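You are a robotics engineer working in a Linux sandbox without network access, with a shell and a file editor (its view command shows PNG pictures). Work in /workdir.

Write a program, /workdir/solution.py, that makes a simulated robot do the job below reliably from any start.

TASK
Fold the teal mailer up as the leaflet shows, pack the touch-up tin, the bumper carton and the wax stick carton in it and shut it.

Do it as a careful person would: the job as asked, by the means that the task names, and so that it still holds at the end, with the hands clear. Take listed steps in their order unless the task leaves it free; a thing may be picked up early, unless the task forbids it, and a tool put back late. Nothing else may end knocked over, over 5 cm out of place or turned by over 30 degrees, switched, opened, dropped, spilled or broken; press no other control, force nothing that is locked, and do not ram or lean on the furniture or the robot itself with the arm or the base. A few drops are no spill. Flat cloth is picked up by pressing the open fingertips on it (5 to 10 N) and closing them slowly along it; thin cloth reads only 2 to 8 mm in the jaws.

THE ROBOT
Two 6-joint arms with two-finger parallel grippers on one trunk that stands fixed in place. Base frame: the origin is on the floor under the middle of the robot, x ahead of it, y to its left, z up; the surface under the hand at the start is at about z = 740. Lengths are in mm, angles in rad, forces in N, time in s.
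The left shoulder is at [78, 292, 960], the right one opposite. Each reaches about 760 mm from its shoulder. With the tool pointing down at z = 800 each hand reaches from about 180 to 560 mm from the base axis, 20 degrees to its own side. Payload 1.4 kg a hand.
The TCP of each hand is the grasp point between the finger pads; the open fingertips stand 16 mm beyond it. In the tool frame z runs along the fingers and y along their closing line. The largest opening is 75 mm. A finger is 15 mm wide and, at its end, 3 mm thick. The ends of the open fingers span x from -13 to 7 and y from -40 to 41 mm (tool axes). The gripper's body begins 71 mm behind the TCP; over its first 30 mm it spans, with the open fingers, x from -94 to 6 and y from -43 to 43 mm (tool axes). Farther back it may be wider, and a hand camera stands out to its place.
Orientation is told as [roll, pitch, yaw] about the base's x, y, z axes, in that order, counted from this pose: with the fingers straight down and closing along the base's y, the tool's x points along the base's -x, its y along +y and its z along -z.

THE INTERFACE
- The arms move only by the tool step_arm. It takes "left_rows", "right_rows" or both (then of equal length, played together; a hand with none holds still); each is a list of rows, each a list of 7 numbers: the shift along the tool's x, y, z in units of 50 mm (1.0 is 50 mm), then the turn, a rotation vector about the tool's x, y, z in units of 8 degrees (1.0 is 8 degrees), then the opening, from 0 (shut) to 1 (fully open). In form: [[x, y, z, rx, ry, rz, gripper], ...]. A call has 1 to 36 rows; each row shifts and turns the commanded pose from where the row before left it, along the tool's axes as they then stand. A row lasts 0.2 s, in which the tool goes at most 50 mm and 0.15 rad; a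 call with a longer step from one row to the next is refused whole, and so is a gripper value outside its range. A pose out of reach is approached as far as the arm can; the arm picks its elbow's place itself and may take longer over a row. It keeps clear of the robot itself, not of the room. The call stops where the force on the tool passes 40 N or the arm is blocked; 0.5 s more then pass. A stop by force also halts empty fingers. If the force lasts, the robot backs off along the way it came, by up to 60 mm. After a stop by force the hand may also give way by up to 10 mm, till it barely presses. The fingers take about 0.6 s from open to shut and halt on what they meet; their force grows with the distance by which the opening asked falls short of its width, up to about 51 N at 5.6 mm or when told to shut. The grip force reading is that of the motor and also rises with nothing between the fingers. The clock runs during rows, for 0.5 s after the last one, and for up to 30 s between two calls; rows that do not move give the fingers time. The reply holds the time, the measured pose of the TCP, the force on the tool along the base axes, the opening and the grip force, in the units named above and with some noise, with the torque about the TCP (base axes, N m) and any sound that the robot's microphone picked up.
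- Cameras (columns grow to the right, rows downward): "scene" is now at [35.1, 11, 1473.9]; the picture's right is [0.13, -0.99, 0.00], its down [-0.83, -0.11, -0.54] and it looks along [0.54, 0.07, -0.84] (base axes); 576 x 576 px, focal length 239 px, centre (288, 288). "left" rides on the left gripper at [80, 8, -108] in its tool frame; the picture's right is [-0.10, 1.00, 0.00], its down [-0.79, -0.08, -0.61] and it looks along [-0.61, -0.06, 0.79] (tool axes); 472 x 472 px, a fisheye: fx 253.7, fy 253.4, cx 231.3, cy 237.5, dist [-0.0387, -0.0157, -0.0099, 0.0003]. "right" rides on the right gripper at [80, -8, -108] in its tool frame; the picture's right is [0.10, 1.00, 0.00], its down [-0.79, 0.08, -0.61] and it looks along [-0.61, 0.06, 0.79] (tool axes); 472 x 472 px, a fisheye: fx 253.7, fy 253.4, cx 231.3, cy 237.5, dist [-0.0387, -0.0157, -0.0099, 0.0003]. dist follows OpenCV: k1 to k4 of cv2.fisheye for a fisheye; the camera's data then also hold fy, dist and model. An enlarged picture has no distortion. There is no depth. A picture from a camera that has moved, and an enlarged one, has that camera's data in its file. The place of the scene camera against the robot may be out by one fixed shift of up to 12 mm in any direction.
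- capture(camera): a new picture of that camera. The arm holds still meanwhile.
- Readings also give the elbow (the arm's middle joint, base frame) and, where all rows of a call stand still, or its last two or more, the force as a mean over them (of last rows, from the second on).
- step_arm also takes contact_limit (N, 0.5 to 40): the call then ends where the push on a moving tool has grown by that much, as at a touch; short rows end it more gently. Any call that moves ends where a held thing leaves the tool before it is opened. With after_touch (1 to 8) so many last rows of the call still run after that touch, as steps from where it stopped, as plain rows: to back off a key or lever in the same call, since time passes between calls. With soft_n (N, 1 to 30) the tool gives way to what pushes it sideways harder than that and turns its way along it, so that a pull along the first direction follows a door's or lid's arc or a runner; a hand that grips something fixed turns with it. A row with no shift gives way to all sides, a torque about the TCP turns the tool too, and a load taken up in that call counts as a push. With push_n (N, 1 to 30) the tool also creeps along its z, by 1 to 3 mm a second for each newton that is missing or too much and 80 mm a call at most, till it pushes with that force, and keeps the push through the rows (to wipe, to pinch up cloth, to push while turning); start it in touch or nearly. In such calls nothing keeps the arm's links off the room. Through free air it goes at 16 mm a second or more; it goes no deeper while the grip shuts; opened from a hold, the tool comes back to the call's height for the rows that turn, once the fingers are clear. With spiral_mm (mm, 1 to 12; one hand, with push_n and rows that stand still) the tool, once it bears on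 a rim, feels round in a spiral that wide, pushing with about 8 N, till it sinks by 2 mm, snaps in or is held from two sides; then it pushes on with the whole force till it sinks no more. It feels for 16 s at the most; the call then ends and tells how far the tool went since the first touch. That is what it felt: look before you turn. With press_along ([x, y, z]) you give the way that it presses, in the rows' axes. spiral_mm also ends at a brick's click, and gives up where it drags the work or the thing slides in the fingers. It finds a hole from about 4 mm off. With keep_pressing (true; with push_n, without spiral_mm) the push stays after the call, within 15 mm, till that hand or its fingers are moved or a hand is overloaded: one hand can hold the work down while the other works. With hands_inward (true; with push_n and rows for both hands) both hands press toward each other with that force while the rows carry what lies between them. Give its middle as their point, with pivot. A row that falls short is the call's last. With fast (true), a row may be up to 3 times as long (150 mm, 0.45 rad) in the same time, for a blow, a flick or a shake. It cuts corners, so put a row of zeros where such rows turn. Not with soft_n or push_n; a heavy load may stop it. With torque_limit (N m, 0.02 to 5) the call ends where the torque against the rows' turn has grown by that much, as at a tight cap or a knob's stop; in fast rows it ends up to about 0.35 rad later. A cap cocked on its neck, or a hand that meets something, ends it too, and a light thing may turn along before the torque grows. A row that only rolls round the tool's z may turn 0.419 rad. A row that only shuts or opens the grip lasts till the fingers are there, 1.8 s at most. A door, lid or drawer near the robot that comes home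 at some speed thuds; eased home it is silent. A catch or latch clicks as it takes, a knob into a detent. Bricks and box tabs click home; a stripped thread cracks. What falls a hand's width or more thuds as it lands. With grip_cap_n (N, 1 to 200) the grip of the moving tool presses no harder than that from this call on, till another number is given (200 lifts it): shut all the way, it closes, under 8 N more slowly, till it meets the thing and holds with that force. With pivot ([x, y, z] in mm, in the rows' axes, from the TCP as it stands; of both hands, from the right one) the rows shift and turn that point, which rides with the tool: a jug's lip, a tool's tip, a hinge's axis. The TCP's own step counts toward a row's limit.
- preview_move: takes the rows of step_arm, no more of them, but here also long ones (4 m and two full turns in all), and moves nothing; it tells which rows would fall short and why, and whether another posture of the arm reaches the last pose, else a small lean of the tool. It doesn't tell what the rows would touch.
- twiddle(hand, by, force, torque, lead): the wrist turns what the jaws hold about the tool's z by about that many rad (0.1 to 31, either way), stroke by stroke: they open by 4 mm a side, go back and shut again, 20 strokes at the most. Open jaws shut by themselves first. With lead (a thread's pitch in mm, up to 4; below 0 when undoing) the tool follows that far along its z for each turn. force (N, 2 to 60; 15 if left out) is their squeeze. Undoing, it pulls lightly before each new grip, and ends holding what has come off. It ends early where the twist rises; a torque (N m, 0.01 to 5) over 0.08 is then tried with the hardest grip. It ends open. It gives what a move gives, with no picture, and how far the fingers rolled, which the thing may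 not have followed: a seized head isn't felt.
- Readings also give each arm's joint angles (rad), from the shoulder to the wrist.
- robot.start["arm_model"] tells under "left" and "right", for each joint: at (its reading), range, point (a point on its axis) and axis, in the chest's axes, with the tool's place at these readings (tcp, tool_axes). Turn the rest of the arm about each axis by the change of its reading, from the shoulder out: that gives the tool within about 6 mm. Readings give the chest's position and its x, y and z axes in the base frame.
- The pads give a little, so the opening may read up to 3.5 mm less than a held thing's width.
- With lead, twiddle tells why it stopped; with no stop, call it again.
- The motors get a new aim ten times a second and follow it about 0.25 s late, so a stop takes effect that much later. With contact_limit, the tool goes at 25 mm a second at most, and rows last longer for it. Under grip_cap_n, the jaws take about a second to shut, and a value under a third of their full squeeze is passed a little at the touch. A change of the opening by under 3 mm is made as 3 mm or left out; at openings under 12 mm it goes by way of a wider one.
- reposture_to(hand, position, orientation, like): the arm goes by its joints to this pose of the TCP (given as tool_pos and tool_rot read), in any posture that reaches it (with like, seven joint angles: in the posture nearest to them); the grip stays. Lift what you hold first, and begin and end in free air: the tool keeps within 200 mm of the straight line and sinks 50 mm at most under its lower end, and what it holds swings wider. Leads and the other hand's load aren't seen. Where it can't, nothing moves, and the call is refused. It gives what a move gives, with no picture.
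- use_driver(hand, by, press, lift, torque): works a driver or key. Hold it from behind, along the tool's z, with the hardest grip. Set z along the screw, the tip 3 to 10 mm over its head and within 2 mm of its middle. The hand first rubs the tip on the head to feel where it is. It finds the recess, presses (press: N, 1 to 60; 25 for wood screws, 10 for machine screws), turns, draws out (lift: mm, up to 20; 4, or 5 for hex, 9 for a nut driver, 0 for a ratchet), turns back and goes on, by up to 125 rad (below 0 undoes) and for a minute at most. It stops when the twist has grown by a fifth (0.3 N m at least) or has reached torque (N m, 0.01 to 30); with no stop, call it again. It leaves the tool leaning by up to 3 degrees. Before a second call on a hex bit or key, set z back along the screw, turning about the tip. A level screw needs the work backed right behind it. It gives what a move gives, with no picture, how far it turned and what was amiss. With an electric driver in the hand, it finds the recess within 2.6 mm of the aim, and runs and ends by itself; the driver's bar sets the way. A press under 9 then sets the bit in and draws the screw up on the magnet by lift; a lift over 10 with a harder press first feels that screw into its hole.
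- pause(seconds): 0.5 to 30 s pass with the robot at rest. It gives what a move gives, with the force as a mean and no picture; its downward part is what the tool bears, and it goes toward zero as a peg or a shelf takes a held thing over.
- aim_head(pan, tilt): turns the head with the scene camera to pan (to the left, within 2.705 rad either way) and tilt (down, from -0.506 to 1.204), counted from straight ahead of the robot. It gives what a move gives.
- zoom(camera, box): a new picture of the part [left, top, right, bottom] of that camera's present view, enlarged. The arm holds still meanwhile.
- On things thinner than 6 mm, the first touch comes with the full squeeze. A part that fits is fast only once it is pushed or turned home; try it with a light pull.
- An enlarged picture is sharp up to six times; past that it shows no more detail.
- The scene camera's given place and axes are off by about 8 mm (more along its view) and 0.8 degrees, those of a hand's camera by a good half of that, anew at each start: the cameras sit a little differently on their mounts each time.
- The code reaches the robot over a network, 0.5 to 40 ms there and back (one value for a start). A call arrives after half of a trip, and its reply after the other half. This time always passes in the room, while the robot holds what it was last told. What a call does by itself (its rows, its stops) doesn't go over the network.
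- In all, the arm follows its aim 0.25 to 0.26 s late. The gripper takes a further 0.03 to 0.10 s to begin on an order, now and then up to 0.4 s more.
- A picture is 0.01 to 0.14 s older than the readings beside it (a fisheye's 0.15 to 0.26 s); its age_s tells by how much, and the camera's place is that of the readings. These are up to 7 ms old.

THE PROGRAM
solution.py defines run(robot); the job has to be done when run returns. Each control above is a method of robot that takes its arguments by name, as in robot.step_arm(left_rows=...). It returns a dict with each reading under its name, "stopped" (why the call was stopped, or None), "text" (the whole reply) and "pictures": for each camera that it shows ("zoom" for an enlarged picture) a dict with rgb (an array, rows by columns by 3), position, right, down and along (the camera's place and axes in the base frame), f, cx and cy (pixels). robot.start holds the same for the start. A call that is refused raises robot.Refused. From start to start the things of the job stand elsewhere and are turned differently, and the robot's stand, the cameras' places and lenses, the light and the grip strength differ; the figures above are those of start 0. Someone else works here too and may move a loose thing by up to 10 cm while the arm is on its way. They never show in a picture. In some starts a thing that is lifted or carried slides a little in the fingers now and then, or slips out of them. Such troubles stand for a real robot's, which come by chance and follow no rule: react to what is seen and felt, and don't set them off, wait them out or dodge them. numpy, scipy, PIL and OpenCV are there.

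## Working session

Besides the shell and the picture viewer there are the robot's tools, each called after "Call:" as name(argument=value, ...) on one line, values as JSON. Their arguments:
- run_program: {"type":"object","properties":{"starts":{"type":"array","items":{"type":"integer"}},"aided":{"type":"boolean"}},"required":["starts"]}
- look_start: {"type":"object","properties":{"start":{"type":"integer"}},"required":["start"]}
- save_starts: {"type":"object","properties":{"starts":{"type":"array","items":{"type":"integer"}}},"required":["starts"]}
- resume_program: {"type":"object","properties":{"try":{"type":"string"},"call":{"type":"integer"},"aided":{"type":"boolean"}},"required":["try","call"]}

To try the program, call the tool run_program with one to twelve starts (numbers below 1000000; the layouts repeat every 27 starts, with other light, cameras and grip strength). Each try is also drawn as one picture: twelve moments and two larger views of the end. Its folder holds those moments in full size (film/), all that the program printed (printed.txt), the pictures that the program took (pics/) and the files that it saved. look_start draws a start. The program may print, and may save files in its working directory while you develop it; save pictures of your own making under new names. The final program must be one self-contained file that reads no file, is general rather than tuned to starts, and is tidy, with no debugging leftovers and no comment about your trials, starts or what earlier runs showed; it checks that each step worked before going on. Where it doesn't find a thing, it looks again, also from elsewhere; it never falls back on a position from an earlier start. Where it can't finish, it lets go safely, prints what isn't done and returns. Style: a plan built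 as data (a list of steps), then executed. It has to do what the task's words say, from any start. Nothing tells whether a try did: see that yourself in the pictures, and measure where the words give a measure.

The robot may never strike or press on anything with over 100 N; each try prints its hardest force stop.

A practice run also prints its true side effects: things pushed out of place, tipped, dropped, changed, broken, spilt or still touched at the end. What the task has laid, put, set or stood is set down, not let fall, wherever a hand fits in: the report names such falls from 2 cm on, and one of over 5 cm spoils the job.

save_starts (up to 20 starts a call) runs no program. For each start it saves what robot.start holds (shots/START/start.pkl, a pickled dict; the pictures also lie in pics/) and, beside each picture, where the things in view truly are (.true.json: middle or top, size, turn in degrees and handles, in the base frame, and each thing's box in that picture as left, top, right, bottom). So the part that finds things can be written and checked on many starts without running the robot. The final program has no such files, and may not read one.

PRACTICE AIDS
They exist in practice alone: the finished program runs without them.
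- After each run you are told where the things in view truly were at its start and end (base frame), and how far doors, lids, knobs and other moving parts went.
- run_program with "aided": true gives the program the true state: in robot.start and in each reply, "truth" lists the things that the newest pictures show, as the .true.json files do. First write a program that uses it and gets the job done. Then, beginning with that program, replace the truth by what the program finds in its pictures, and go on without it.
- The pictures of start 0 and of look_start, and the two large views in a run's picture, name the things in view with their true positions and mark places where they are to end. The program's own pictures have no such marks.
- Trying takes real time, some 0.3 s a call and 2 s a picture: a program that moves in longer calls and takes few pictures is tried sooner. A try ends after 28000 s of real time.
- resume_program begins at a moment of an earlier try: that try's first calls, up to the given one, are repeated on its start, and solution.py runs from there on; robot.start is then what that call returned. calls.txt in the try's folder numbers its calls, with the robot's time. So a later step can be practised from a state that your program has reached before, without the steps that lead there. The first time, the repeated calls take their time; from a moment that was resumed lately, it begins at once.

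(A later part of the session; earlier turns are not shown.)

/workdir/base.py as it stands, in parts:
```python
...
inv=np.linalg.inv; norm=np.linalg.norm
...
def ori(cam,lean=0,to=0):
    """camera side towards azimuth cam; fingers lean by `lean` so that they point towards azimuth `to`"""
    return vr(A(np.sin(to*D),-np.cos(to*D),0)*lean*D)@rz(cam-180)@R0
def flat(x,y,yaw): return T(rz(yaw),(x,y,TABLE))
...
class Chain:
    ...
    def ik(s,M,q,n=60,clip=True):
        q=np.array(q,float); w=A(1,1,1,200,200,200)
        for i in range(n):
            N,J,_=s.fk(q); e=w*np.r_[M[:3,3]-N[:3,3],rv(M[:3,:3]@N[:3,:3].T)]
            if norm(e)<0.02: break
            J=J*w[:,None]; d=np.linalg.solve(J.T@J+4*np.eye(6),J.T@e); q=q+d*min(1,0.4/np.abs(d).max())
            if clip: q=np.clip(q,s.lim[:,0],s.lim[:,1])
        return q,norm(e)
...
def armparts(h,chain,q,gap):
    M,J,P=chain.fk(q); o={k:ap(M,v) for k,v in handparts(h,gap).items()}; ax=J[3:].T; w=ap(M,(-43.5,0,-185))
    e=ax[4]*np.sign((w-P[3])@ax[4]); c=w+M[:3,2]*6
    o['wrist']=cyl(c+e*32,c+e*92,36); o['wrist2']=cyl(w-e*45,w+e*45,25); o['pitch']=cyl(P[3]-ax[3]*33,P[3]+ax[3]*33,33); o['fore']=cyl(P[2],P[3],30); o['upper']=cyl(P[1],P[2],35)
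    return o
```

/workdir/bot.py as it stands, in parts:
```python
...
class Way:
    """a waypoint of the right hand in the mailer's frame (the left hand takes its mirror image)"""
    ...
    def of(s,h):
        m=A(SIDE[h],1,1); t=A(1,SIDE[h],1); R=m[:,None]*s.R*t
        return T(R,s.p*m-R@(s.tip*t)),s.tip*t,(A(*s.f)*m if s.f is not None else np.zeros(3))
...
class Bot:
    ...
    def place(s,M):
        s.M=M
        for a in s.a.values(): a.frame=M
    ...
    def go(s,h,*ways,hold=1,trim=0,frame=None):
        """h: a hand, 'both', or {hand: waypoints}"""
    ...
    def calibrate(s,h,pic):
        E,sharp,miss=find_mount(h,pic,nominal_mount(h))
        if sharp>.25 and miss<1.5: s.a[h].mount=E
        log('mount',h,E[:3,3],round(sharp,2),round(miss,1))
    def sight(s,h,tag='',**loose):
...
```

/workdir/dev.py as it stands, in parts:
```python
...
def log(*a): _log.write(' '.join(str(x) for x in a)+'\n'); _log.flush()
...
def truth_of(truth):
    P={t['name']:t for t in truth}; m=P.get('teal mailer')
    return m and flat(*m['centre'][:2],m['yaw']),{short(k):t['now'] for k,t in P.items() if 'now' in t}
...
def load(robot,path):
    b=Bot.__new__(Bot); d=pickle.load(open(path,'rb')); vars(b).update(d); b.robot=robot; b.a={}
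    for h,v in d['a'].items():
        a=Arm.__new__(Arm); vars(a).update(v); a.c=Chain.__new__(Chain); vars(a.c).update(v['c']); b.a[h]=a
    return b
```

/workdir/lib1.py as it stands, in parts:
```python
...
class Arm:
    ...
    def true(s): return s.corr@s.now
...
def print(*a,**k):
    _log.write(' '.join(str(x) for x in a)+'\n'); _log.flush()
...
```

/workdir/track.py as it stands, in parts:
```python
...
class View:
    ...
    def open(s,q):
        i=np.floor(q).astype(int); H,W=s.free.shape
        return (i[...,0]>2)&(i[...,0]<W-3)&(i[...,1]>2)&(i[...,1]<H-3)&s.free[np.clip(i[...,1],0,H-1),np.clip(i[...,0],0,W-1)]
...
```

```bash
cd /workdir; cat track.py mount.py dev.py geo.py d1.py mk.sh last.sh
```

```text
NAMES=list(PANELS); HINGES=NAMES[1:]
def _line(n):
    while n!='base': yield n; n=PANELS[n][0]
MOVES=np.array([[h in _line(n) for h in HINGES] for n in NAMES])
def _rim(step=4):
    rows=[]; maps=[]
    for k,(n,(par,o,d,P)) in enumerate(PANELS.items()):
        P=np.array(P,float); m=np.zeros((620,620),np.uint8); cv2.fillPoly(m,[np.round((P+310)*8).astype(np.int32)],1,shift=3); maps.append(m)
        loops=[(P,1)]+[(np.array([(su*95,sv*18),(su*100,sv*18),(su*100,sv*42),(su*95,sv*42)],float),-1) for su in(1,-1) for sv in(1,-1) if n=='base']
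        for Q,sg in loops:
            sg*=np.sign(np.sum(Q[:,0]*np.roll(Q[:,1],-1)-Q[:,1]*np.roll(Q[:,0],-1)))
            for a,b in zip(Q,np.roll(Q,-1,0)):
                L=np.linalg.norm(b-a)
                if L<6: continue
                t=(b-a)/L; c=max(1,int((L-3)/step))
                for s in (np.arange(c)+.5)/c*(L-3)+1.5:
                    p=a+t*s
                    if n.endswith('inner') and abs(p[0])>246 and 16<abs(p[1])<44: continue
                    rows.append([k,*p,0,sg*t[1],-sg*t[0],0])
    rows=np.array(rows); return rows[:,0].astype(int),rows[:,1:4],rows[:,4:],np.array(maps)
RIM_K,RIM_P,RIM_N,RASTER=_rim()
def hits(X,P):
    """for rays from the camera through the points P: the share of the way at which each panel is met (inf: missed)"""
    Y=inv(X); o=Y[:,None,:3,3]; d=np.einsum('kij,nj->kni',Y[:,:3,:3],P); t=-o[...,2]/(d[...,2]+1e-12)
    uv=np.clip(o[...,:2]+t[...,None]*d[...,:2]+310.5,0,619).astype(int)
    return np.where((RASTER[np.arange(len(X))[:,None],uv[...,1],uv[...,0]]>0)&(t>0),t,np.inf)
class View:
    def __init__(s,pic,hulls=(),own=(),pose=None):
        s.cam=Cam(pic); s.pose=T(s.cam.R,s.cam.p) if pose is None else pose; s.rgb=pic['rgb']
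        x=cv2.GaussianBlur(s.rgb.astype(np.float32),(0,0),0.7); s.chroma=x[...,1]-x[...,0]; s.hue=s.chroma/(x[...,1]+x[...,0]+10)
        s.teal=np.clip((s.hue-.05)/.2,0,1); m=np.ones(s.hue.shape,np.uint8)
        if s.cam.k is not None: m[:]=0; cv2.circle(m,tuple(int(c) for c in s.cam.c),int(s.cam.f[0]*1.02),1,-1)
        grey=((s.hue>-.09)&(s.hue<.14)|(x.max(2)<14)).astype(np.uint8); grey=cv2.morphologyEx(grey,cv2.MORPH_OPEN,np.ones((5,5)))
        robot=grey&cv2.dilate(s.cover(hulls),np.ones((25,25)))|s.cover(own)
        s.free=(m>0)&(cv2.dilate(robot,np.ones((7,7)))==0)
    def cover(s,hulls):
        m=np.zeros(s.hue.shape,np.uint8)
        for V in hulls:
            V=ap(inv(s.pose),V); V=np.vstack([V,(V[:,None]+V[None]).reshape(-1,3)/2]); V=V[V[:,2]>15]
            if len(V)>2: cv2.fillConvexPoly(m,cv2.convexHull(np.clip(s.cam.pix(V),-3000,3000).astype(np.int32)),1)
        return m
    def at(s,img,q,fill=0): return map_coordinates(img,[q[...,1]-.5,q[...,0]-.5],order=1,cval=fill)
    def open(s,q):
        i=np.floor(q).astype(int); H,W=s.free.shape
        return (i[...,0]>2)&(i[...,0]<W-3)&(i[...,1]>2)&(i[...,1]<H-3)&s.free[np.clip(i[...,1],0,H-1),np.clip(i[...,0],0,W-1)]
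    def rim(s,G,ang,keep=None):
        """the edge points of the card that should show: index, place in the camera, pixel, outward normal in the picture, whether card lies beyond"""
        X=G@np.array(list(fold(ang).values())); i=np.arange(len(RIM_K)) if keep is None else np.nonzero(keep)[0]; Y=X[RIM_K[i]]
        side=-np.sign(np.sum(Y[:,:3,2]*Y[:,:3,3],1))
        P=np.einsum('nij,nj->ni',Y[:,:3,:3],RIM_P[i])+Y[:,:3,3]+Y[:,:3,2]*side[:,None]*MID; N=np.einsum('nij,nj->ni',Y[:,:3,:3],RIM_N[i])
        q=s.cam.pix(P); t=s.cam.pix(P+np.cross(Y[:,:3,2],N)*.1)-q; n=np.c_[t[:,1],-t[:,0]]; n/=np.linalg.norm(n,axis=1)[:,None]+1e-12
        n*=np.sign(np.sum(n*(s.cam.pix(P+N*.1)-q),1))[:,None]
        dist=np.linalg.norm(P,axis=1); H=hits(X,P); H[RIM_K[i],np.arange(len(i))]=np.inf
        ok=((1-H.min(0))*dist<2)&(P[:,2]>.3*dist)
        facing=-np.sum(N*P,1)/dist; step=N+P/dist[:,None]*facing[:,None]; step/=np.linalg.norm(step,axis=1)[:,None]+1e-9
        behind=hits(X,P+step*(dist*3.5/s.cam.f[0])[:,None]).min(0)<np.inf
        ok&=~behind|(CUT[i]&(facing*2*MID*s.cam.f[0]/dist>1.2))
        return i[ok],P[ok],q[ok],n[ok],behind[ok],X
    def contrast(s,q,n,w=2.5):
        a=s.at(s.chroma,q-n*w); b=s.at(s.chroma,q+n*w)
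        return np.clip((a-b)/(np.abs(a)+6),0,1)*s.at(s.teal,q-n*w)
    def score(s,G,ang,keep=None,slack=(0,)):
        i,P,q,n,_,_=s.rim(G,ang,keep); o=s.open(q)
        return np.max([s.contrast(q+n*d,n) for d in slack],0)[o].sum(),o.sum()
    def match(s,q,n,w):
        d=np.arange(-w-2.5,w+2.51,.5); S=q[:,None]+d[None,:,None]*n[:,None]; g=s.at(s.chroma,S); t=s.at(s.teal,S); j=np.arange(5,len(d)-5)
        drop=np.clip((g[:,j-4]-g[:,j+4])/(np.abs(g[:,j-4])+6),0,1)*t[:,j-5]*s.open(S[:,j]); slope=g[:,j-1]-g[:,j+1]
        peak=(slope>=g[:,j-2]-g[:,j])&(slope>=g[:,j]-g[:,j+2])&(slope>1)
        c=drop*peak*(drop>.3)*(1-.5*np.abs(d[j])/w); k=j[c.argmax(1)]; r=np.arange(len(q))
        shift=(g[r,k]-(g[r,k-4]+g[r,k+4])/2)/np.maximum(g[r,k-1]-g[r,k+1],1e-3)
        return d[k]+np.clip(shift,-1,1),c.max(1)>0
def _cut():
    c=np.ones(len(RIM_K),bool); out=np.round(RIM_P[:,:2]+RIM_N[:,:2]*1.6+310).astype(int); slot=(RIM_K==0)&(np.abs(RIM_P[:,0])<101)&(np.abs(RIM_P[:,1])<45)
    return slot|~RASTER[:,out[:,1],out[:,0]].any(0)
CUT=_cut()
def refine(views,ang,loose,widths=(20,12,8,5,3,3),shift=10,tilt=3):
    """views: [(view, mailer in the camera)]; loose: how many degrees each crease may differ from ang"""
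    a0=np.array([ang.get(h,0) for h in HINGES],float); a=a0.copy(); sig=np.array([loose.get(h,.01) for h in HINGES])*D
    G=[g for v,g in views]; m=len(a); nv=len(views); prior=np.r_[1/sig**2,np.tile([1/shift**2]*3+[1/(tilt*D)**2]*3,nv)]; x=np.zeros(m+6*nv)
    for w in widths:
        Js=[];rs=[]; seen=np.zeros(len(NAMES)); found=[]
        for k,(v,_) in enumerate(views):
            i,P,q,n,behind,X=v.rim(G[k],dict(zip(HINGES,a))); o=v.open(q); seen+=np.bincount(RIM_K[i[o]],minlength=len(NAMES))
            d,ok=v.match(q,n,w); i,P,q,n,d=i[ok],P[ok],q[ok],n[ok],d[ok]
            g=np.stack([np.sum((v.cam.pix(P+e*.1)-q)*n,1)/.1 for e in np.eye(3)],1); J=np.zeros((len(i),len(x)))
            J[:,m+6*k:m+6*k+6]=np.c_[g,np.cross(P,g)]
            for j,h in enumerate(HINGES):
                _,o,e,_=PANELS[h]; J[:,j]=MOVES[RIM_K[i],j]*(np.cross(P-ap(X[j+1],(*o,0)),g)@(X[j+1][:3,:3]@A(e[1],-e[0],0)))
            Js.append(J); rs.append(d); found.append(RIM_K[i])
        J=np.vstack(Js); r=np.concatenate(rs); dx=np.zeros(len(x))
        for it in range(5):
            wt=1/(1+((r-J@dx)/max(w/4,.8)/(2 if it==0 else 1))**2)**(1 if w>4 else 2)/max(w/2,1.5)**2
            Hs=J.T@(J*wt[:,None])+np.diag(prior); dx=np.linalg.solve(Hs,J.T@(wt*r)-prior*x)
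        x+=dx; a=a0+x[:m]/D; G=[T(vr(dx[m+6*k+3:m+6*k+6]),dx[m+6*k:m+6*k+3])@G[k] for k in range(nv)]
    good=np.abs(r-J@dx)<1.3
    return dict(G=G,ang=dict(zip(HINGES,a)),sure=dict(zip(HINGES,np.sqrt(np.diag(inv(Hs))[:m])/D)),seen=dict(zip(NAMES,seen)),
        good=dict(zip(NAMES,np.bincount(np.concatenate(found)[good],minlength=len(NAMES)))),share=good.sum()/max(seen.sum(),1),count=good.sum())
def scan(v,G,ang,h,angles):
    keep=MOVES[RIM_K,HINGES.index(h)]; S=np.array([v.score(G,dict(ang,**{h:a}),keep,(-2,0,2)) for a in angles])
    return S[:,0]-.35*S[:,1]
TIP_OUTLINES={-1:[(-19,27),(-2.2,1.3),(0,0),(2.4,1.5),(6.7,17),(7.2,40)],1:[(0,40),(-2.9,8),(-2.3,1.5),(0,0),(2.3,1.3),(22,28.5)]}
TIP_APEX=(5.3,39,14.6)
def nominal_mount(h):
    s=-SIDE[h]; return T(Rot.from_matrix(np.array([[-.097*s,.995,0],[-.787,-.077*s,-.612],[-.609,-.06*s,.791]]).T).as_matrix(),(80,8*s,-108))
def find_mount(h,pic,E):
    """the hand camera's place in the tool frame, from where the open fingertips show"""
    c=Cam(pic); g=np.log(cv2.GaussianBlur(pic['rgb'][...,1].astype(np.float32),(0,0),.6)+10); s=1 if h=='left' else -1; tips=[]; seen=[]; worst=9
    for m in(-1,1):
        O=np.array(TIP_OUTLINES[m*s],float)*(s,1); P=[];N=[]
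        for a,b in zip(O,O[1:]):
            L=np.linalg.norm(b-a); k=int(min(L/2+3,10)); P+=list(a+(b-a)*((np.arange(k)+.5)/k)[:,None]); N+=[A(b[1]-a[1],a[0]-b[0])/L*s]*k
        P=np.array(P); N=np.array(N); tip=A(*TIP_APEX)*(1,m,1); q=c.pix(ap(inv(E),tip))
        for span,step in((20,1),(1,.1)):
            d=np.arange(-span,span+.01,step); Q=q+np.stack(np.meshgrid(d,d),-1).reshape(-1,2); S=Q[:,None]+P-.5
            e=np.clip(map_coordinates(g,(S+N).T[::-1],order=1)-map_coordinates(g,(S-N).T[::-1],order=1),-.2,.9).mean(0); q=Q[e.argmax()]
        tips.append(tip); seen.append(q); worst=min(worst,e.max())
    f=least_squares(lambda t:(c.pix(ap(inv(T(p=t)@E),tips))-seen).ravel(),np.zeros(3))
    return T(p=f.x)@E,worst,np.abs(f.fun).max()
_log=open('log.txt','w'); _trace=[]
def log(*a): _log.write(' '.join(str(x) for x in a)+'\n'); _log.flush()
def planned(b): pass
def abbr(k): return ''.join(w[0] for w in k.split()) if ' ' in k else k
def truth_of(truth):
    P={t['name']:t for t in truth}; m=P.get('teal mailer')
    return m and flat(*m['centre'][:2],m['yaw']),{short(k):t['now'] for k,t in P.items() if 'now' in t}
def trace(b):
    r=b.r; odd=[k[:30]+':'+str(v)[:150] for k,v in r.items() if not(k.startswith(('left_','right_','chest','head','left joints','right joints','stop')) or k in('text','clock','pictures','truth'))]
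    if r['stopped'] or odd: log('!!',b.n,r['stopped'] or '',*odd)
    M,Z=truth_of(b.truth); b.tang=dict(getattr(b,'tang',{}),**Z)
    if M is not None: b.tM=M
    _trace.append(dict(n=b.n,M=getattr(b,'tM',None),ang=dict(b.tang),q={h:(a.q,a.gap,a.frame) for h,a in b.a.items()})); pickle.dump(_trace,open('trace.pkl','wb'))
def tell(b,tag='',*hs):
    M,Z=truth_of(b.truth); m=[t for t in b.truth if t['name']=='teal mailer']
    o=f"m{[int(x) for x in m[0]['centre']]}{m[0]['yaw']:.0f}"+(f" tilt{m[0]['tilt']}" if m[0]['tilt'] else '') if m else ''
    last=getattr(b,'told',{}); b.told=dict(last,**Z)
    log(f'[{b.n}]',tag,o,*[f"{abbr(k)}={x:.0f}" for k,x in sorted(Z.items()) if abs(x-last.get(k,0))>=1],*[f"| {h[0]} {b.a[h].where()} e{b.a[h].miss()} g{b.a[h].gap:.0f}" for h in hs])
def overlay(v,G,ang,k=1):
    im=(255*(v.rgb/255)**.75).astype(np.uint8); im[~v.free]=im[~v.free]*.8; im=cv2.resize(im,None,fx=k,fy=k); i,P,q,n,b,X=v.rim(G,ang); d,ok=v.match(q,n,3)
    for p,g,o in zip(q,ok&(abs(d)<1.3),v.open(q)):
        if o: cv2.circle(im,tuple((p*k).astype(int)),1,(255,255,0) if g else (255,0,0),-1)
    return im
def sighted(b,h,v,r,old,tag):
    b.k+=1; a=b.a[h]; im=overlay(v,r['G'][0],r['ang']); cv2.putText(im,f'{b.n} {h[0]} {tag}',(3,16),0,.55,(255,255,255),1); Image.fromarray(im).save(f'v{b.n:03d}.png')
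    Z=truth_of(b.truth)[1]; p=ap(a.now,a.tip)
    pickle.dump(dict(pic=v.cam.pic,pose=v.pose,free=v.free,old=old,G=r['G'][0],ang=r['ang'],tang=dict(getattr(b,'tang',{}),**Z),h=h),open(f'v{b.n:03d}.pkl','wb'))
    log(f'[{b.n}] see',h[0],tag,r['count'],round(r['share'],2),ap(inv(a.frame),p)-ap(inv(old),p),*[f"{abbr(k)}:{b.ang[k]:.0f}/{x:.0f}" for k,x in Z.items() if abs(b.ang[k]-x)>2])
def snap(b,P=(0,0,60),half=220):
    if not hasattr(b,'sc'): b.sc=b.picture('scene')
    c=Cam(b.sc); P=ap(b.M,P); u,v=c.proj(P); w=c.f[0]*half/norm(P-c.p); b.n+=1
    Image.fromarray(b.robot.zoom(camera='scene',box=[float(x) for x in(u-w,v-w,u+w,v+w)])['pictures']['zoom']['rgb']).save(f'v{b.n:03d}.png')
def save(b,name):
    d=dict(vars(b),robot=None,a={h:dict(vars(a),c=vars(a.c)) for h,a in b.a.items()}); pickle.dump(d,open(name+'.ck','wb')); log('SAVED',name,b.n)
def load(robot,path):
    b=Bot.__new__(Bot); d=pickle.load(open(path,'rb')); vars(b).update(d); b.robot=robot; b.a={}
    for h,v in d['a'].items():
        a=Arm.__new__(Arm); vars(a).update(v); a.c=Chain.__new__(Chain); vars(a.c).update(v['c']); b.a[h]=a
    return b
import os,sys
_cwd=os.getcwd(); os.chdir('/tmp')
for _f in 'base card track mount bot steps dev'.split(): exec(compile(open(f'/workdir/{_f}.py').read(),_f,'exec'))
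os.chdir(_cwd); log=print
from scipy.spatial import ConvexHull
START=pickle.load(open('/workdir/shots/0/start.pkl','rb'))
def _grid():
    G={}
    for n,(p,o,d,P) in PANELS.items():
        P=np.array(P,np.float32); g=np.array([(u,v) for u in np.arange(P[:,0].min(),P[:,0].max(),5) for v in np.arange(P[:,1].min(),P[:,1].max(),5) if cv2.pointPolygonTest(P,(float(u),float(v)),False)>0]).reshape(-1,2)
        e=np.vstack([np.linspace(a,b,int(np.linalg.norm(a-b)/2)+2) for a,b in zip(P,np.roll(P,1,0))]); g=np.vstack([g,e]); G[n]=np.c_[g,np.zeros(len(g))]
    return G
GRID=_grid()
def clearance(parts,M,ang,lim=8):
    X=fold(ang); o={}
    for k,V in parts.items():
        E=ConvexHull(V).equations; lo=V.min(0)-lim-2; hi=V.max(0)+lim+2
        if V[:,2].min()-740<lim and k[0]+k[-1]!='f0': o[k,'table']=V[:,2].min()-740
        for n,G in GRID.items():
            P=ap(M@X[n],G); P=P[((P>lo)&(P<hi)).all(1)]
            if len(P):
                d=(P@E[:,:3].T+E[:,3]).max(1).min()-MID
                if d<lim: o[k,n]=d
    return o
_bx=np.load('/workdir/balls.npy')
def balls(h,M,gap,P):
    C=[];R=[]; s=1 if h=='left' else -1
    for i,t in enumerate(_bx[:36].reshape(9,4)):
        if t[3]<0: continue
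        for m in((1,-1) if i>=4 else (s,)): C.append(ap(M,(t[0],m*(t[1]+(gap/2 if i>=7 else 0)),t[2]))); R.append(t[3])
    for t in(0,.2,.4,.6): C.append(P[3]*(1-t)+P[2]*t); R.append(_bx[36] if t==0 else _bx[37])
    return np.array(C+[P[4],(P[4]+P[3])/2]),np.array(R+[_bx[38],_bx[39]])
def selfgap(B):
    o={}
    for h,(C,R) in B.items():
        dx=C[:,0]-168; dz=C[:,2]-860; o['body '+h[0]]=(np.where((dx>0)&(dz>0),np.hypot(dx,dz),np.maximum(dx,dz))-R).min()
    if len(B)==2:
        (C,R),(E,S)=B.values(); o['arms']=(np.linalg.norm(C[:,None]-E,axis=2)-R[:,None]-S).min()
    return o
def faces(M,ang,hands):
    F=[]
    if M is not None:
        for n,X in fold(ang).items(): F.append((ap(M@X,np.c_[PANELS[n][3],np.zeros(len(PANELS[n][3]))]),(40,190,170),True))
    for h,parts in hands.items():
        for k,V in parts.items():
            for t in ConvexHull(V).simplices: F.append((V[t],(220,130,90) if h=='right' else (120,140,230),False))
    return F
def draw(F,c,az,el,half=220,S=400,text=''):
    w=-A(np.cos(az*D)*np.cos(el*D),np.sin(az*D)*np.cos(el*D),np.sin(el*D)); r=A(-np.sin(az*D),np.cos(az*D),0); R=np.array([r,np.cross(w,r),w])
    img=np.full((S,S,3),245,np.uint8); Z=np.full((S,S),1e9); yy,xx=np.mgrid[:S,:S]
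    for V,col,edge in F:
        Q=(V-c)@R.T*S/2/half+A(S/2,S/2,0); n=np.cross(Q-Q.mean(0),np.roll(Q,1,0)-Q.mean(0)).sum(0); n/=np.linalg.norm(n)+1e-9
        m=np.zeros((S,S),np.uint8); pts=np.round(Q[:,:2]).astype(np.int32); cv2.fillPoly(m,[pts],1)
        if edge: cv2.polylines(m,[pts],True,2)
        i=np.nonzero(m); z=np.clip(Q[0,2]-((xx[i]-Q[0,0])*n[0]+(yy[i]-Q[0,1])*n[1])/(n[2]+1e-9),Q[:,2].min(),Q[:,2].max())-(m[i]==2)
        k=z<Z[i]; i=(i[0][k],i[1][k]); Z[i]=z[k]; img[i]=np.where((m[i]==2)[:,None],20,A(*col)*(.45+.55*abs(n@A(.35,.45,.82))))
    cv2.putText(img,text,(3,14),0,.45,(0,0,0)); return img
def sheet(imgs,cols,path='/tmp/a.png'):
    imgs=list(imgs); imgs+=[np.zeros_like(imgs[0])]*(-len(imgs)%cols)
    Image.fromarray(np.vstack([np.hstack(imgs[i:i+cols]) for i in range(0,len(imgs),cols)])).save(path)

class Fake:
    """follows every command exactly"""
    start=START
    def step_arm(s,**k): return s.pause()
    def pause(s,**k): return {'stopped':None}
FRAMES=[]
def dry(fn,M=flat(375,0,-90),ang={},pre=None,every=2,lim=4,ok=()):
    global planned,tell,snap,save
    b=Bot(Fake()); b.place(M); b.ang.update(ang); worst={}; cnt=[0]
    def take(r):
        b.n+=1
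        for a in b.a.values(): a.now=a.want; a.q=a.qd; a.gap=a.g*75
    def check(b):
        cnt[0]+=1
        if cnt[0]%every: return
        B={}
        for h,a in b.a.items():
            W,J,P=a.c.fk(a.qd); B[h]=balls(h,W,a.g*75,P); parts=armparts(h,a.c,a.qd,a.g*75)
            for (k,n),d in clearance(parts,a.frame,b.ang,lim).items():
                if not(k[0]+k[-1]=='f0' and (n in ok or n.split(' ',1)[-1] in ok)): worst[h[0]+':'+k+'/'+abbr(n)]=min(d,worst.get(h[0]+':'+k+'/'+abbr(n),99))
            m=np.minimum(a.qd-a.c.lim[:,0],a.c.lim[:,1]-a.qd)/D
            if m.min()<5: k=f'{h[0]}:J{m.argmin()+1}'; worst[k]=min(m.min(),worst.get(k,99))
            x=max(V[:,0].max() for V in parts.values())
            if x>600: worst[h[0]+':far']=max(x,worst.get(h[0]+':far',0))
        for k,d in selfgap(B).items():
            if d<20: worst[k]=min(d,worst.get(k,99))
    def shot(tag): FRAMES.append((tag,faces(b.M,b.ang,{h:{k:v for k,v in armparts(h,a.c,a.qd,a.g*75).items() if k!='upper'} for h,a in b.a.items()}),b.M))
    def tell_(b,tag='',*h):
        if worst: print(tag,*[f'{k}={d:.0f}' for k,d in worst.items()])
        worst.clear(); shot(str(tag))
    b.take=take; b.sight=lambda h,tag='',**k:tell_(b,'see '+tag); tell=tell_; snap=save=lambda *a,**k:None; planned=lambda b:None
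    if pre: pre(b)
    planned=check; fn(b); tell_(b,'end'); return b
def show(idx=None,az=140,el=25,cols=4,half=230,S=380,c=(0,0,90)):
    fr=FRAMES if idx is None else [FRAMES[i] for i in idx]
    sheet([draw(F,ap(M,c),az,el,half,S,t) for t,F,M in fr],cols)
import geo; from geo import *
def f(b):
    pry(b,92.4,152.5,190,48,22,['wing']); park(b); anchor(b,'left',(-0+212,-35),ori(270),68); raise_back(b,160,8)
dry(f,M=flat(365,0,-90),pre=park,ok=('wing','inner','top','lid')); show([0,4,7,8,10,12,13,16])
#!/bin/bash
cd /workdir; cat base.py card.py track.py mount.py bot.py steps.py dev.py "$@" > solution.py
#!/bin/bash
# usage: last.sh [cols size glob]
d=$(ls -d /workdir/runs/* | tail -1); cd $d; echo $d
[ -z "$NOP" ] && cat log.txt
f=$(ls ${3:-v*.png} 2>/dev/null); [ -n "$f" ] && python3 /workdir/mont.py /tmp/a.png ${1:-4} ${2:-400} $f
```

View /workdir/start0/pics/000_scene.png

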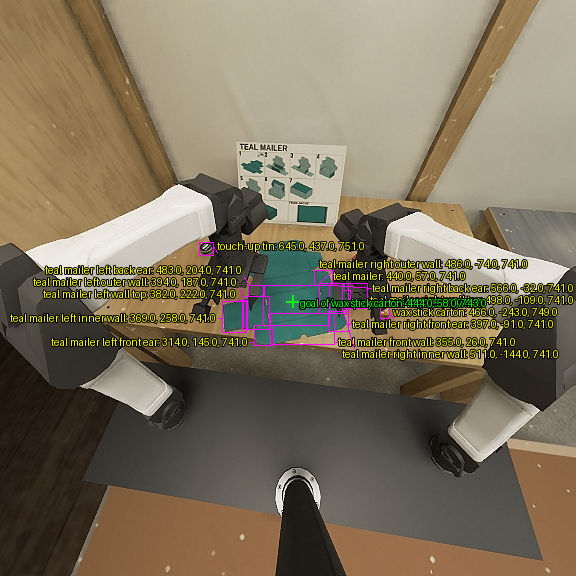

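```bash
cd /workdir; cat e5.py; cat vis0.py; ls runs; python3 -c "
import json
d=json.load(open('shots/0/pics/000_scene.true.json'))
print(json.dumps(d)[:3500])"
```

```text
def drag(b,M,N,pts=((-120,0),(120,0))):
    RR={'left':ori(250),'right':ori(290)}
    P=dict(zip(HANDS,pts))
    b.go(**{h:(M@at((*P[h],30),RR[h]),0) for h in HANDS},hold=2)
    for h in HANDS: b.sight(h,M)
    b.go(**{h:M@at((*P[h],1),RR[h]) for h in HANDS},step=10)
    b.press(left=(0,0,-6),right=(0,0,-6))
    ts=np.linspace(0,1,9)[1:]; w={}
    for h in HANDS:
        d=ap(N,(*P[h],0))-ap(M,(*P[h],0)); d=d/np.linalg.norm(d)*2.5
        w[h]=[(mix(M,N,t)@at((*P[h],1),RR[h]),None,d+A(0,0,-6)) for t in ts]
    b.go(**w,step=8)
    for h in HANDS: b.show(h,'dragged',N)
    b.ang()
    b.press(left=(0,0,0),right=(0,0,0))
    b.go(**{h:N@at((*P[h],40),RR[h]) for h in HANDS}); b.ang()
def run(robot):
    b=Bot(robot); M=b.mailer()
    drag(b,M,T(rz(-91),(328,0,740)))
    M=b.mailer(); Rm=M[:3,:3]; b.M=M
    b.go(left=(M@at((-200,0,150),ori(250)),1),right=M@at((70,-100,30),ori(0,0,90)))
    b.sight('right',M); b.look(ap(M,(0,50,0)),300)
    save(b,'c1')
    for z in (-5,-15,-25):
        b.go(right=M@at((70,-105,z),ori(0,0,90)),step=5); b.ang(z); b.look(ap(M,(0,50,0)),300)
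    b.go(right=M@at((70,-105,30),ori(0,0,90)),step=5); b.ang('back')
    M=b.mailer()
    b.go(left=(M@at((-60,35,40),ori(270)),1)); b.sight('left',M); b.go(left=M@at((-60,35,1),ori(270)),step=10); b.press(left=(0,0,-12))
    RR=ori(0,40,90)
    def arc(a,r,u=70): return (u,-56.4-r*np.cos(a*D),r*np.sin(a*D))
    b.go(right=M@at((70,-145,12),RR)); b.sight('right',M)
    b.go(right=[M@at((70,-140,-15),RR),M@at((70,-110,-15),RR)],step=8); b.view('right')
    a0=-10
    for top in (20,45,70,90,110,130,150):
        b.go(right=[M@at(arc(a,55,70),RR) for a in np.arange(a0,top+1,5)]); b.ang(top); b.show('right',top,M)
        a0=max(-10,top-60)
        b.go(right=[M@at(arc(a,55,70),RR) for a in np.arange(top,a0-1,-10)]); b.ang('rel')
        b.go(right=(None,None),hold=15); b.ang('later')
        if top in(90,150): b.view('right')
import numpy as np, cv2
from scipy.spatial.transform import Rotation as Rot
from scipy.ndimage import map_coordinates
HALF=[(0,-114.5),(6,-116),(10,-120),(11,-125.3),(100.5,-125.3),(100.5,-123.5),(129,-121.5),(153,-107),(153,-64),(149.5,-60.3),(101,-60.3),(101,-57),(106,-57),(110,-58),(174,-58),(174,-54),(247.5,-51),
(247.5,51),(174,54),(174,58),(110,58),(106,57),(101,57),(101,60.3),(149.5,60.3),(153,64),(153,107),(129,121.5),(100.5,123.5),(100.5,125.3),(93,125.5),(93,128),(100,128.5),(110,132),(120,137.5),(130,146),(140,156.5),(152.5,173),(152.5,207.5),(93,229),(93,235),(88,235),(88,276),(86,285.5),(81,292.5),(74,296.5),(66,298),(0,298)]
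def outline():
    return np.array(HALF+[(-u,v) for u,v in HALF[::-1]][1:-1],float)
def samples(step=5):
    P=[];N=[]
    polys=[outline()]+[np.array([(su*95,sv*18),(su*100,sv*18),(su*100,sv*42),(su*95,sv*42)],float) for su in(1,-1) for sv in(1,-1)]
    for k,o in enumerate(polys):
        area=np.sum(o[:,0]*np.roll(o[:,1],-1)-o[:,1]*np.roll(o[:,0],-1))
        for a,b in zip(o,np.roll(o,-1,0)):
            L=np.linalg.norm(b-a)
            if L<8: continue
            t=(b-a)/L; n=np.array([t[1],-t[0]])*np.sign(area)*(1 if k==0 else -1)
            m=max(1,int((L-4)/step))
            for s in (np.arange(m)+.5)/m*(L-4)+2:
                p=a+t*s
                if k>0 or(abs(abs(p[1])-59)<3 and 100<abs(p[0])<157): continue
                if abs(p[0])>246 and 16<abs(p[1])<44: continue
                P.append(p);N.append(n)
    return np.array(P),np.array(N)
class Cam:
    def __init__(s,pic):
        s.pic=pic; s.p=np.array(pic['position'],float)
        s.R=Rot.from_matrix(np.array([pic['right'],pic['down'],pic['along']],float).T).as_matrix()
        s.f=np.array([pic['f'],pic.get('fy',pic['f'])]); s.c=np.array([pic['cx'],pic['cy']]); s.k=pic.get('dist')
    def pix(s,X):
        if s.k is None: return s.c+s.f*X[...,:2]/np.maximum(X[...,2:],1)
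        r=np.linalg.norm(X[...,:2],axis=-1,keepdims=True)+1e-9; t=np.arctan2(r,X[...,2:]); k=s.k; t2=np.minimum(t,1.3)**2
        return s.c+s.f*X[...,:2]/r*t*(1+t2*(k[0]+t2*(k[1]+t2*(k[2]+t2*k[3]))))
    def proj(s,P): return s.pix((P-s.p)@s.R)
def teal(rgb):
    x=cv2.GaussianBlur(rgb.astype(np.float32),(0,0),0.7)
    return (x[...,1]-x[...,0])/(x[...,1]+x[...,0]+12),x
def fit(cam,Rm,tm,off=0.5,dbg=None):
    """Rm,tm: mailer -> camera"""
    T,x=teal(cam.pic['rgb']); P,N=samples(); P=np.c_[P,np.zeros(len(P))]; N=np.c_[N,np.zeros(len(P))]
    G=x[...,1]-x[...,0]; H,W=T.shape
    for w in (24,16,10,6,4,3,3):
        q=cam.pix(P@Rm.T+tm); t=cam.pix((P+np.c_[-N[:,1],N[:,0],N[:,2]])@Rm.T+tm)-q; n=np.c_[t[:,1],-t[:,0]]; n/=np.linalg.norm(n,axis=1)[:,None]
        n*=np.sign(np.sum(n*(cam.pix((P+N)@Rm.T+tm)-q),1))[:,None]
        s=np.arange(-w-3,w+3.01,.5); S=q[:,None]+s[None,:,None]*n[:,None]-off
        g=map_coordinates(G,[S[...,1],S[...,0]],order=1,cval=0); tt=map_coordinates(T,[S[...,1],S[...,0]],order=1,cval=0)
        i=np.arange(6,len(s)-6); ins=tt[:,i-6]; out=tt[:,i+6]
        sc=(g[:,i-1]-g[:,i+1])*((ins>0.12)&(out<-0.06))
        j=sc.argmax(1); ar=np.arange(len(j)); ok=sc[ar,j]>3; k=i[j]
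        mid=(g[ar,k-6]+g[ar,k+6])/2
        d=s[k]+(g[ar,k]-mid)/np.maximum(sc[ar,j],1e-3); ok&=np.abs(d-s[k])<2
        tgt=q+d[:,None]*n
        for it in range(4):
            X=P@Rm.T+tm; q=cam.pix(X); r=np.sum((tgt-q)*n,1)
            J=np.stack([np.sum((cam.pix(X+e*.1)-q)*n,1)/.1 for e in np.eye(3)],1); J=np.c_[J,np.cross(X,J)]
            wt=ok/(1+(r/(w/5))**2)
            dx=np.linalg.solve(J.T@(J*wt[:,None])+np.diag([1e-3]*3+[10]*3),J.T@(r*wt))
            dR=Rot.from_rotvec(dx[3:]).as_matrix(); Rm=dR@Rm; tm=dR@tm+dx[:3]
    scale=np.abs(np.sum((cam.pix((P+N)@Rm.T+tm)-q)*n,1))
    return Rm,tm,ok,r,scale,tgt
002_start0
003_start0
004_start0
005_start0
006_start0
007_start0
008_start0
009_start0
010_start0
011_start0
012_start0
013_start0
014_start0
015_start0
016_start0
017_start0
018_start0
019_start0
020_start0
021_start0
022_start0
{"time_s": 0.0, "things": [{"name": "teal mailer", "centre": [440.0, 57.0, 741.0], "size": [206.0, 113.0, 3.0], "yaw": -71.0, "tilt": 0, "foot_top_z": [740.0, 743.0], "box": [263, 285, 329, 325]}, {"name": "touch-up tin", "centre": [645.0, 437.0, 751.0], "size": [54.0, 54.0, 22.0], "yaw": 155.0, "tilt": 0, "foot_top_z": [740.0, 762.0], "box": [199, 242, 213, 255]}, {"name": "teal mailer inside", "top": [444.0, 58.0, 743.0], "size": [162.0, 86.0], "yaw": -71.0}, {"name": "bumper carton", "centre": [640.0, -152.0, 750.0], "size": [70.0, 45.0, 20.0], "yaw": 142.0, "tilt": 0, "foot_top_z": [740.0, 760.0]}, {"name": "wax stick carton", "centre": [466.0, -243.0, 749.0], "size": [80.0, 28.0, 19.0], "yaw": 179.0, "tilt": 0, "foot_top_z": [740.0, 759.0], "box": [380, 307, 389, 318]}, {"name": "teal mailer right front ear", "centre": [397.0, -91.0, 741.0], "handles": [[407.0, -108.0, 741.0]], "moves": "turns", "axis": [-0.94, -0.33, 0.0], "pivot":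 [387.0, -68.0, 741.0], "now": -0.0, "shut_open": [90.0, 0.0], "box": [328, 311, 348, 331]}, {"name": "teal mailer front wall", "centre": [355.0, 26.0, 741.0], "moves": "turns", "axis": [-0.33, 0.94, 0.0], "pivot": [387.0, 38.0, 741.0], "now": 0.0, "shut_open": [90.0, 0.0], "box": [270, 313, 334, 344]}, {"name": "teal mailer left front ear", "centre": [314.0, 145.0, 741.0], "handles": [[311.0, 164.0, 741.0]], "moves": "turns", "axis": [0.94, 0.33, 0.0], "pivot": [320.0, 120.0, 741.0], "now": -0.0, "shut_open": [90.0, 0.0], "box": [254, 325, 273, 345]}, {"name": "teal mailer right outer wall", "centre": [486.0, -74.0, 741.0], "moves": "turns", "axis": [-0.94, -0.33, 0.0], "pivot": [474.0, -41.0, 741.0], "now": -0.0, "shut_open": [90.0, 0.0], "box": [319, 283, 348, 313]}, {"name": "teal mailer right wall top", "centre": [498.0, -109.0, 741.0], "moves": "turns", "axis": [-0.94, -0.33, 0.0], "pivot": [497.0, -106.0, 741.0], "now": 0.0, "shut_open": [90.0, 0.0], "box": [342, 290, 350, 308]}, {"name": "teal mailer left wall top", "centre": [382.0, 222.0, 741.0], "moves": "turns", "axis": [0.94, 0.33, 0.0], "pivot": [383.0, 219.0, 741.0], "now": 0.0, "shut_open": [90.0, 0.0], "box": [242, 300, 247, 329]}, {"name": "teal mailer left outer wall", "centre": [394.0, 187.0, 741.0], "moves": "turns", "axis": [0.94, 0.33, 0.0], "pivot": [406.0, 154.0, 741.0], "now": -0.0, "shut_open": [90.0, 0.0], "box": [243, 296, 269, 329]}, {"name": "teal mailer left inner wall", "centre": [369.0, 258.0, 741.0], "handles": [[361.0, 282.0, 741.0]], "moves": "turns", "axis": [0.94, 0.33, 0.0], "pivot": [381.0, 226.0, 741.0], "now": 0.0, "shut_open": [90.0, 0.0], "box": [222, 301, 246, 332]}, {"name": "teal mailer right inner wall", "centre": [511.0, -144.0, 741.0], "handles": [[520.0, -169.0, 741.0]],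 "moves": "turns", "axis": [-0.94, -0.33, 0.0], "pivot": [500.0, -112.0, 741.0], "now": 0.0, "shut_open": [90.0, 0.0], "box": [342, 283, 367, 308]}, {"name": "teal mailer left back ear", "centre": [483.0, 204.0, 741.0], "handles": [[473.0, 221.0, 741.0]], "moves": "turns", "axis": [0.94, 0.33, 0.0], "pivot": [494.0, 181.0, 741.0], "now": 0.0, "shut_open": [90.0, 0.0], "box": [248, 285, 264, 296]}, {"name": "teal mailer right back ear", "centre": [566.0, -32.0, 741.0], "handles": [[569.0, -51.0, 741.0]], "moves": "turns", "axis": [-0.94, -0.33, 0.0], "pivot": [560.0, -7.0, 741.0], "now": 0.0, "shut_open": [90.0, 0.0], "box": [314, 270, 332, 285]}]}
```

```bash
cd /workdir; cat > e12.py <<'E'
def run(robot):
    b=Bot(robot); M=truth_of(b.truth)[0]; b.place(M); out=[]
    for h in HANDS: b.calibrate(h,robot.start['pictures'][h])
    W=flat(380,0,-90); rng=np.random.RandomState(1)
    for h in HANDS:
        b.go(OTHER[h],Way((300,-40,170),ori(270,15,150)),frame=W)
        for i in range(26):
            for _ in range(100):
                R=ori(270+rng.uniform(-60,60),rng.choice([0,20,40,55]),rng.uniform(70,220)); p=(rng.uniform(20,180),rng.uniform(-60,120),rng.uniform(50,80))
                w=Way(p,R,1); q,e=b.a[h].c.ik(W@w.of(h)[0],b.a[h].qd)
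                P=np.vstack(list(armparts(h,b.a[h].c,q,75).values())[:-1])
                if e<.5 and P[:,2].min()>775 and (np.minimum(q-b.a[h].c.lim[:,0],b.a[h].c.lim[:,1]-q)>.15).all(): break
            a=b.a[h]; q0=a.q.copy(); b.go(h,w,frame=W,hold=3)
            r=b.sight(h,str(i)); Wt=M@inv(r['G'][0])@inv(a.mount); dq=a.c.ik(Wt,a.q,clip=False)[0]-a.q
            out.append((h,a.q.copy(),q0,r['G'][0],a.mount,r['count'],r['share'],a.now)); log('   dq',dq/D,'q',a.q/D)
    pickle.dump((M,robot.start['arm_model'],robot.start['truth'],out),open('dq.pkl','wb'))
E
./mk.sh e12.py
```

```text
(no output)
```

Call:
run_program(starts=[0,3], aided=true)

```text
start 0: the program ran to its end; ended at 177 s after 106 calls; force stops 0; side effects: none; picture: runs/023_start0/film.png
truly, at the start (base frame, mm): teal mailer middle [440.0, 57.0, 741.0], turned -71.0 degrees; touch-up tin middle [645.0, 437.0, 751.0], turned 155.0 degrees; teal mailer inside top [444.0, 58.0, 743.0], turned -71.0 degrees; bumper carton middle [640.0, -152.0, 750.0], turned 142.0 degrees; wax stick carton middle [466.0, -243.0, 749.0], turned 179.0 degrees; teal mailer right front ear middle [397.0, -91.0, 741.0], turned to -0.0 degrees (shut 90.0, open 0.0); teal mailer front wall middle [355.0, 26.0, 741.0], turned to 0.0 degrees (shut 90.0, open 0.0); teal mailer left front ear middle [314.0, 145.0, 741.0], turned to -0.0 degrees (shut 90.0, open 0.0); teal mailer right outer wall middle [486.0, -74.0, 741.0], turned to -0.0 degrees (shut 90.0, open 0.0); teal mailer right wall top middle [498.0, -109.0, 741.0], turned to 0.0 degrees (shut 90.0, open 0.0); teal mailer left wall top middle [382.0, 222.0, 741.0], turned to 0.0 degrees (shut 90.0, open 0.0); teal mailer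 left outer wall middle [394.0, 187.0, 741.0], turned to -0.0 degrees (shut 90.0, open 0.0); teal mailer left inner wall middle [369.0, 258.0, 741.0], turned to 0.0 degrees (shut 90.0, open 0.0); teal mailer right inner wall middle [511.0, -144.0, 741.0], turned to 0.0 degrees (shut 90.0, open 0.0); teal mailer left back ear middle [483.0, 204.0, 741.0], turned to 0.0 degrees (shut 90.0, open 0.0); teal mailer right back ear middle [566.0, -32.0, 741.0], turned to 0.0 degrees (shut 90.0, open 0.0)
truly, at the end (base frame, mm): teal mailer middle [440.0, 57.0, 741.0], turned -71.0 degrees; touch-up tin middle [645.0, 437.0, 751.0], turned 155.0 degrees; teal mailer inside top [444.0, 58.0, 743.0], turned -71.0 degrees; bumper carton middle [640.0, -152.0, 750.0], turned 142.0 degrees; wax stick carton middle [466.0, -243.0, 749.0], turned 179.0 degrees; teal mailer right front ear middle [397.0, -91.0, 741.0], turned to -0.0 degrees (shut 90.0, open 0.0); teal mailer right inner wall middle [511.0, -144.0, 741.0], turned to 0.0 degrees (shut 90.0, open 0.0); teal mailer right wall top middle [498.0, -109.0, 741.0], turned to 0.0 degrees (shut 90.0, open 0.0); teal mailer right outer wall middle [486.0, -74.0, 741.0], turned to -0.0 degrees (shut 90.0, open 0.0); teal mailer left inner wall middle [369.0, 258.0, 741.0], turned to 0.0 degrees (shut 90.0, open 0.0); teal mailer left wall top middle [382.0, 222.0, 741.0], turned to 0.0 degrees (shut 90.0, open 0.0); teal mailer right back ear middle [566.0, -32.0, 741.0], turned to 0.0 degrees (shut 90.0, open 0.0); teal mailer front wall middle [355.0, 26.0, 741.0], turned to 0.0 degrees (shut 90.0, open 0.0); teal mailer left outer wall middle [394.0, 187.0, 741.0], turned to -0.0 degrees (shut 90.0, open 0.0); teal mailer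 left front ear middle [314.0, 145.0, 741.0], turned to -0.0 degrees (shut 90.0, open 0.0); teal mailer left back ear middle [483.0, 204.0, 741.0], turned to 0.0 degrees (shut 90.0, open 0.0)
truly, parts that move: teal mailer right front ear turns from 90 (shut) to 0 (open) degrees: -0 at the start, -0 to -0 on the way, -0 at the end; teal mailer front wall turns from 90 (shut) to 0 (open) degrees: 0 at the start, 0 to 0 on the way, 0 at the end; teal mailer left front ear turns from 90 (shut) to 0 (open) degrees: -0 at the start, -0 to -0 on the way, -0 at the end; teal mailer right outer wall turns from 90 (shut) to 0 (open) degrees: -0 at the start, -0 to -0 on the way, -0 at the end; teal mailer right wall top turns from 90 (shut) to 0 (open) degrees: 0 at the start, 0 to 0 on the way, 0 at the end; teal mailer left wall top turns from 90 (shut) to 0 (open) degrees: 0 at the start, 0 to 0 on the way, 0 at the end; teal mailer left outer wall turns from 90 (shut) to 0 (open) degrees: -0 at the start, -0 to -0 on the way, -0 at the end; teal mailer left inner wall turns from 90 (shut) to 0 (open) degrees: 0 at the start, 0 to 0 on the way, 0 at the end

start 3: the program ran to its end; ended at 179 s after 106 calls; force stops 0; side effects: none; picture: runs/023_start3/film.png
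truly, at the start (base frame, mm): teal mailer middle [355.0, 83.0, 741.0], turned -73.0 degrees; touch-up tin middle [559.0, 389.0, 751.0], turned 30.0 degrees; teal mailer inside top [359.0, 84.0, 743.0], turned -73.0 degrees; bumper carton middle [418.0, -270.0, 750.0], turned -79.0 degrees; wax stick carton middle [569.0, -295.0, 749.0], turned -69.0 degrees; teal mailer right front ear middle [307.0, -63.0, 741.0], turned to -0.0 degrees (shut 90.0, open 0.0); teal mailer left outer wall middle [314.0, 215.0, 741.0], turned to -0.0 degrees (shut 90.0, open 0.0); teal mailer left front ear middle [232.0, 175.0, 741.0], turned to -0.0 degrees (shut 90.0, open 0.0); teal mailer front wall middle [269.0, 56.0, 741.0], turned to 0.0 degrees (shut 90.0, open 0.0); teal mailer left wall top middle [302.0, 251.0, 741.0], turned to 0.0 degrees (shut 90.0, open 0.0); teal mailer right outer wall middle [397.0, -49.0, 741.0], turned to -0.0 degrees (shut 90.0, open 0.0); teal mailer right wall top middle [408.0, -85.0, 741.0], turned to 0.0 degrees (shut 90.0, open 0.0); teal mailer left back ear middle [403.0, 229.0, 741.0], turned to 0.0 degrees (shut 90.0, open 0.0); teal mailer right inner wall middle [419.0, -120.0, 741.0], turned to 0.0 degrees (shut 90.0, open 0.0); teal mailer left inner wall middle [291.0, 286.0, 741.0], turned to 0.0 degrees (shut 90.0, open 0.0); teal mailer back wall middle [442.0, 110.0, 741.0], turned to -0.0 degrees (shut 90.0, open 0.0)
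truly, at the end (base frame, mm): teal mailer middle [355.0, 83.0, 741.0], turned -73.0 degrees; touch-up tin middle [559.0, 389.0, 751.0], turned 30.0 degrees; teal mailer inside top [359.0, 84.0, 743.0], turned -73.0 degrees; bumper carton middle [418.0, -270.0, 750.0], turned -79.0 degrees; wax stick carton middle [569.0, -295.0, 749.0], turned -69.0 degrees; teal mailer right inner wall middle [419.0, -120.0, 741.0], turned to 0.0 degrees (shut 90.0, open 0.0); teal mailer right wall top middle [408.0, -85.0, 741.0], turned to 0.0 degrees (shut 90.0, open 0.0); teal mailer right outer wall middle [397.0, -49.0, 741.0], turned to -0.0 degrees (shut 90.0, open 0.0); teal mailer right front ear middle [307.0, -63.0, 741.0], turned to -0.0 degrees (shut 90.0, open 0.0); teal mailer right back ear middle [478.0, -10.0, 741.0], turned to 0.0 degrees (shut 90.0, open 0.0); teal mailer left inner wall middle [291.0, 286.0, 741.0], turned to 0.0 degrees (shut 90.0, open 0.0); teal mailer left wall top middle [302.0, 251.0, 741.0], turned to 0.0 degrees (shut 90.0, open 0.0); teal mailer left outer wall middle [314.0, 215.0, 741.0], turned to -0.0 degrees (shut 90.0, open 0.0); teal mailer left back ear middle [403.0, 229.0, 741.0], turned to 0.0 degrees (shut 90.0, open 0.0); teal mailer left lid wing middle [492.0, 249.0, 741.0], turned to 0.0 degrees (shut 90.0, open 0.0); teal mailer right lid wing middle [562.0, 25.0, 741.0], turned to 0.0 degrees (shut 90.0, open 0.0)
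truly, parts that move: teal mailer right front ear turns from 90 (shut) to 0 (open) degrees: -0 at the start, -0 to -0 on the way, -0 at the end; teal mailer left outer wall turns from 90 (shut) to 0 (open) degrees: -0 at the start, -0 to -0 on the way, -0 at the end; teal mailer left front ear turns from 90 (shut) to 0 (open) degrees: -0 at the start, -0 to -0 on the way, -0 at the end; teal mailer front wall turns from 90 (shut) to 0 (open) degrees: 0 at the start, 0 to 0 on the way, 0 at the end; teal mailer left wall top turns from 90 (shut) to 0 (open) degrees: 0 at the start, 0 to 0 on the way, 0 at the end; teal mailer right outer wall turns from 90 (shut) to 0 (open) degrees: -0 at the start, -0 to -0 on the way, -0 at the end; teal mailer right wall top turns from 90 (shut) to 0 (open) degrees: 0 at the start, 0 to 0 on the way, 0 at the end; teal mailer left back ear turns from 90 (shut) to 0 (open) degrees: 0 at the start, 0 to 0 on the way, 0 at the end
```

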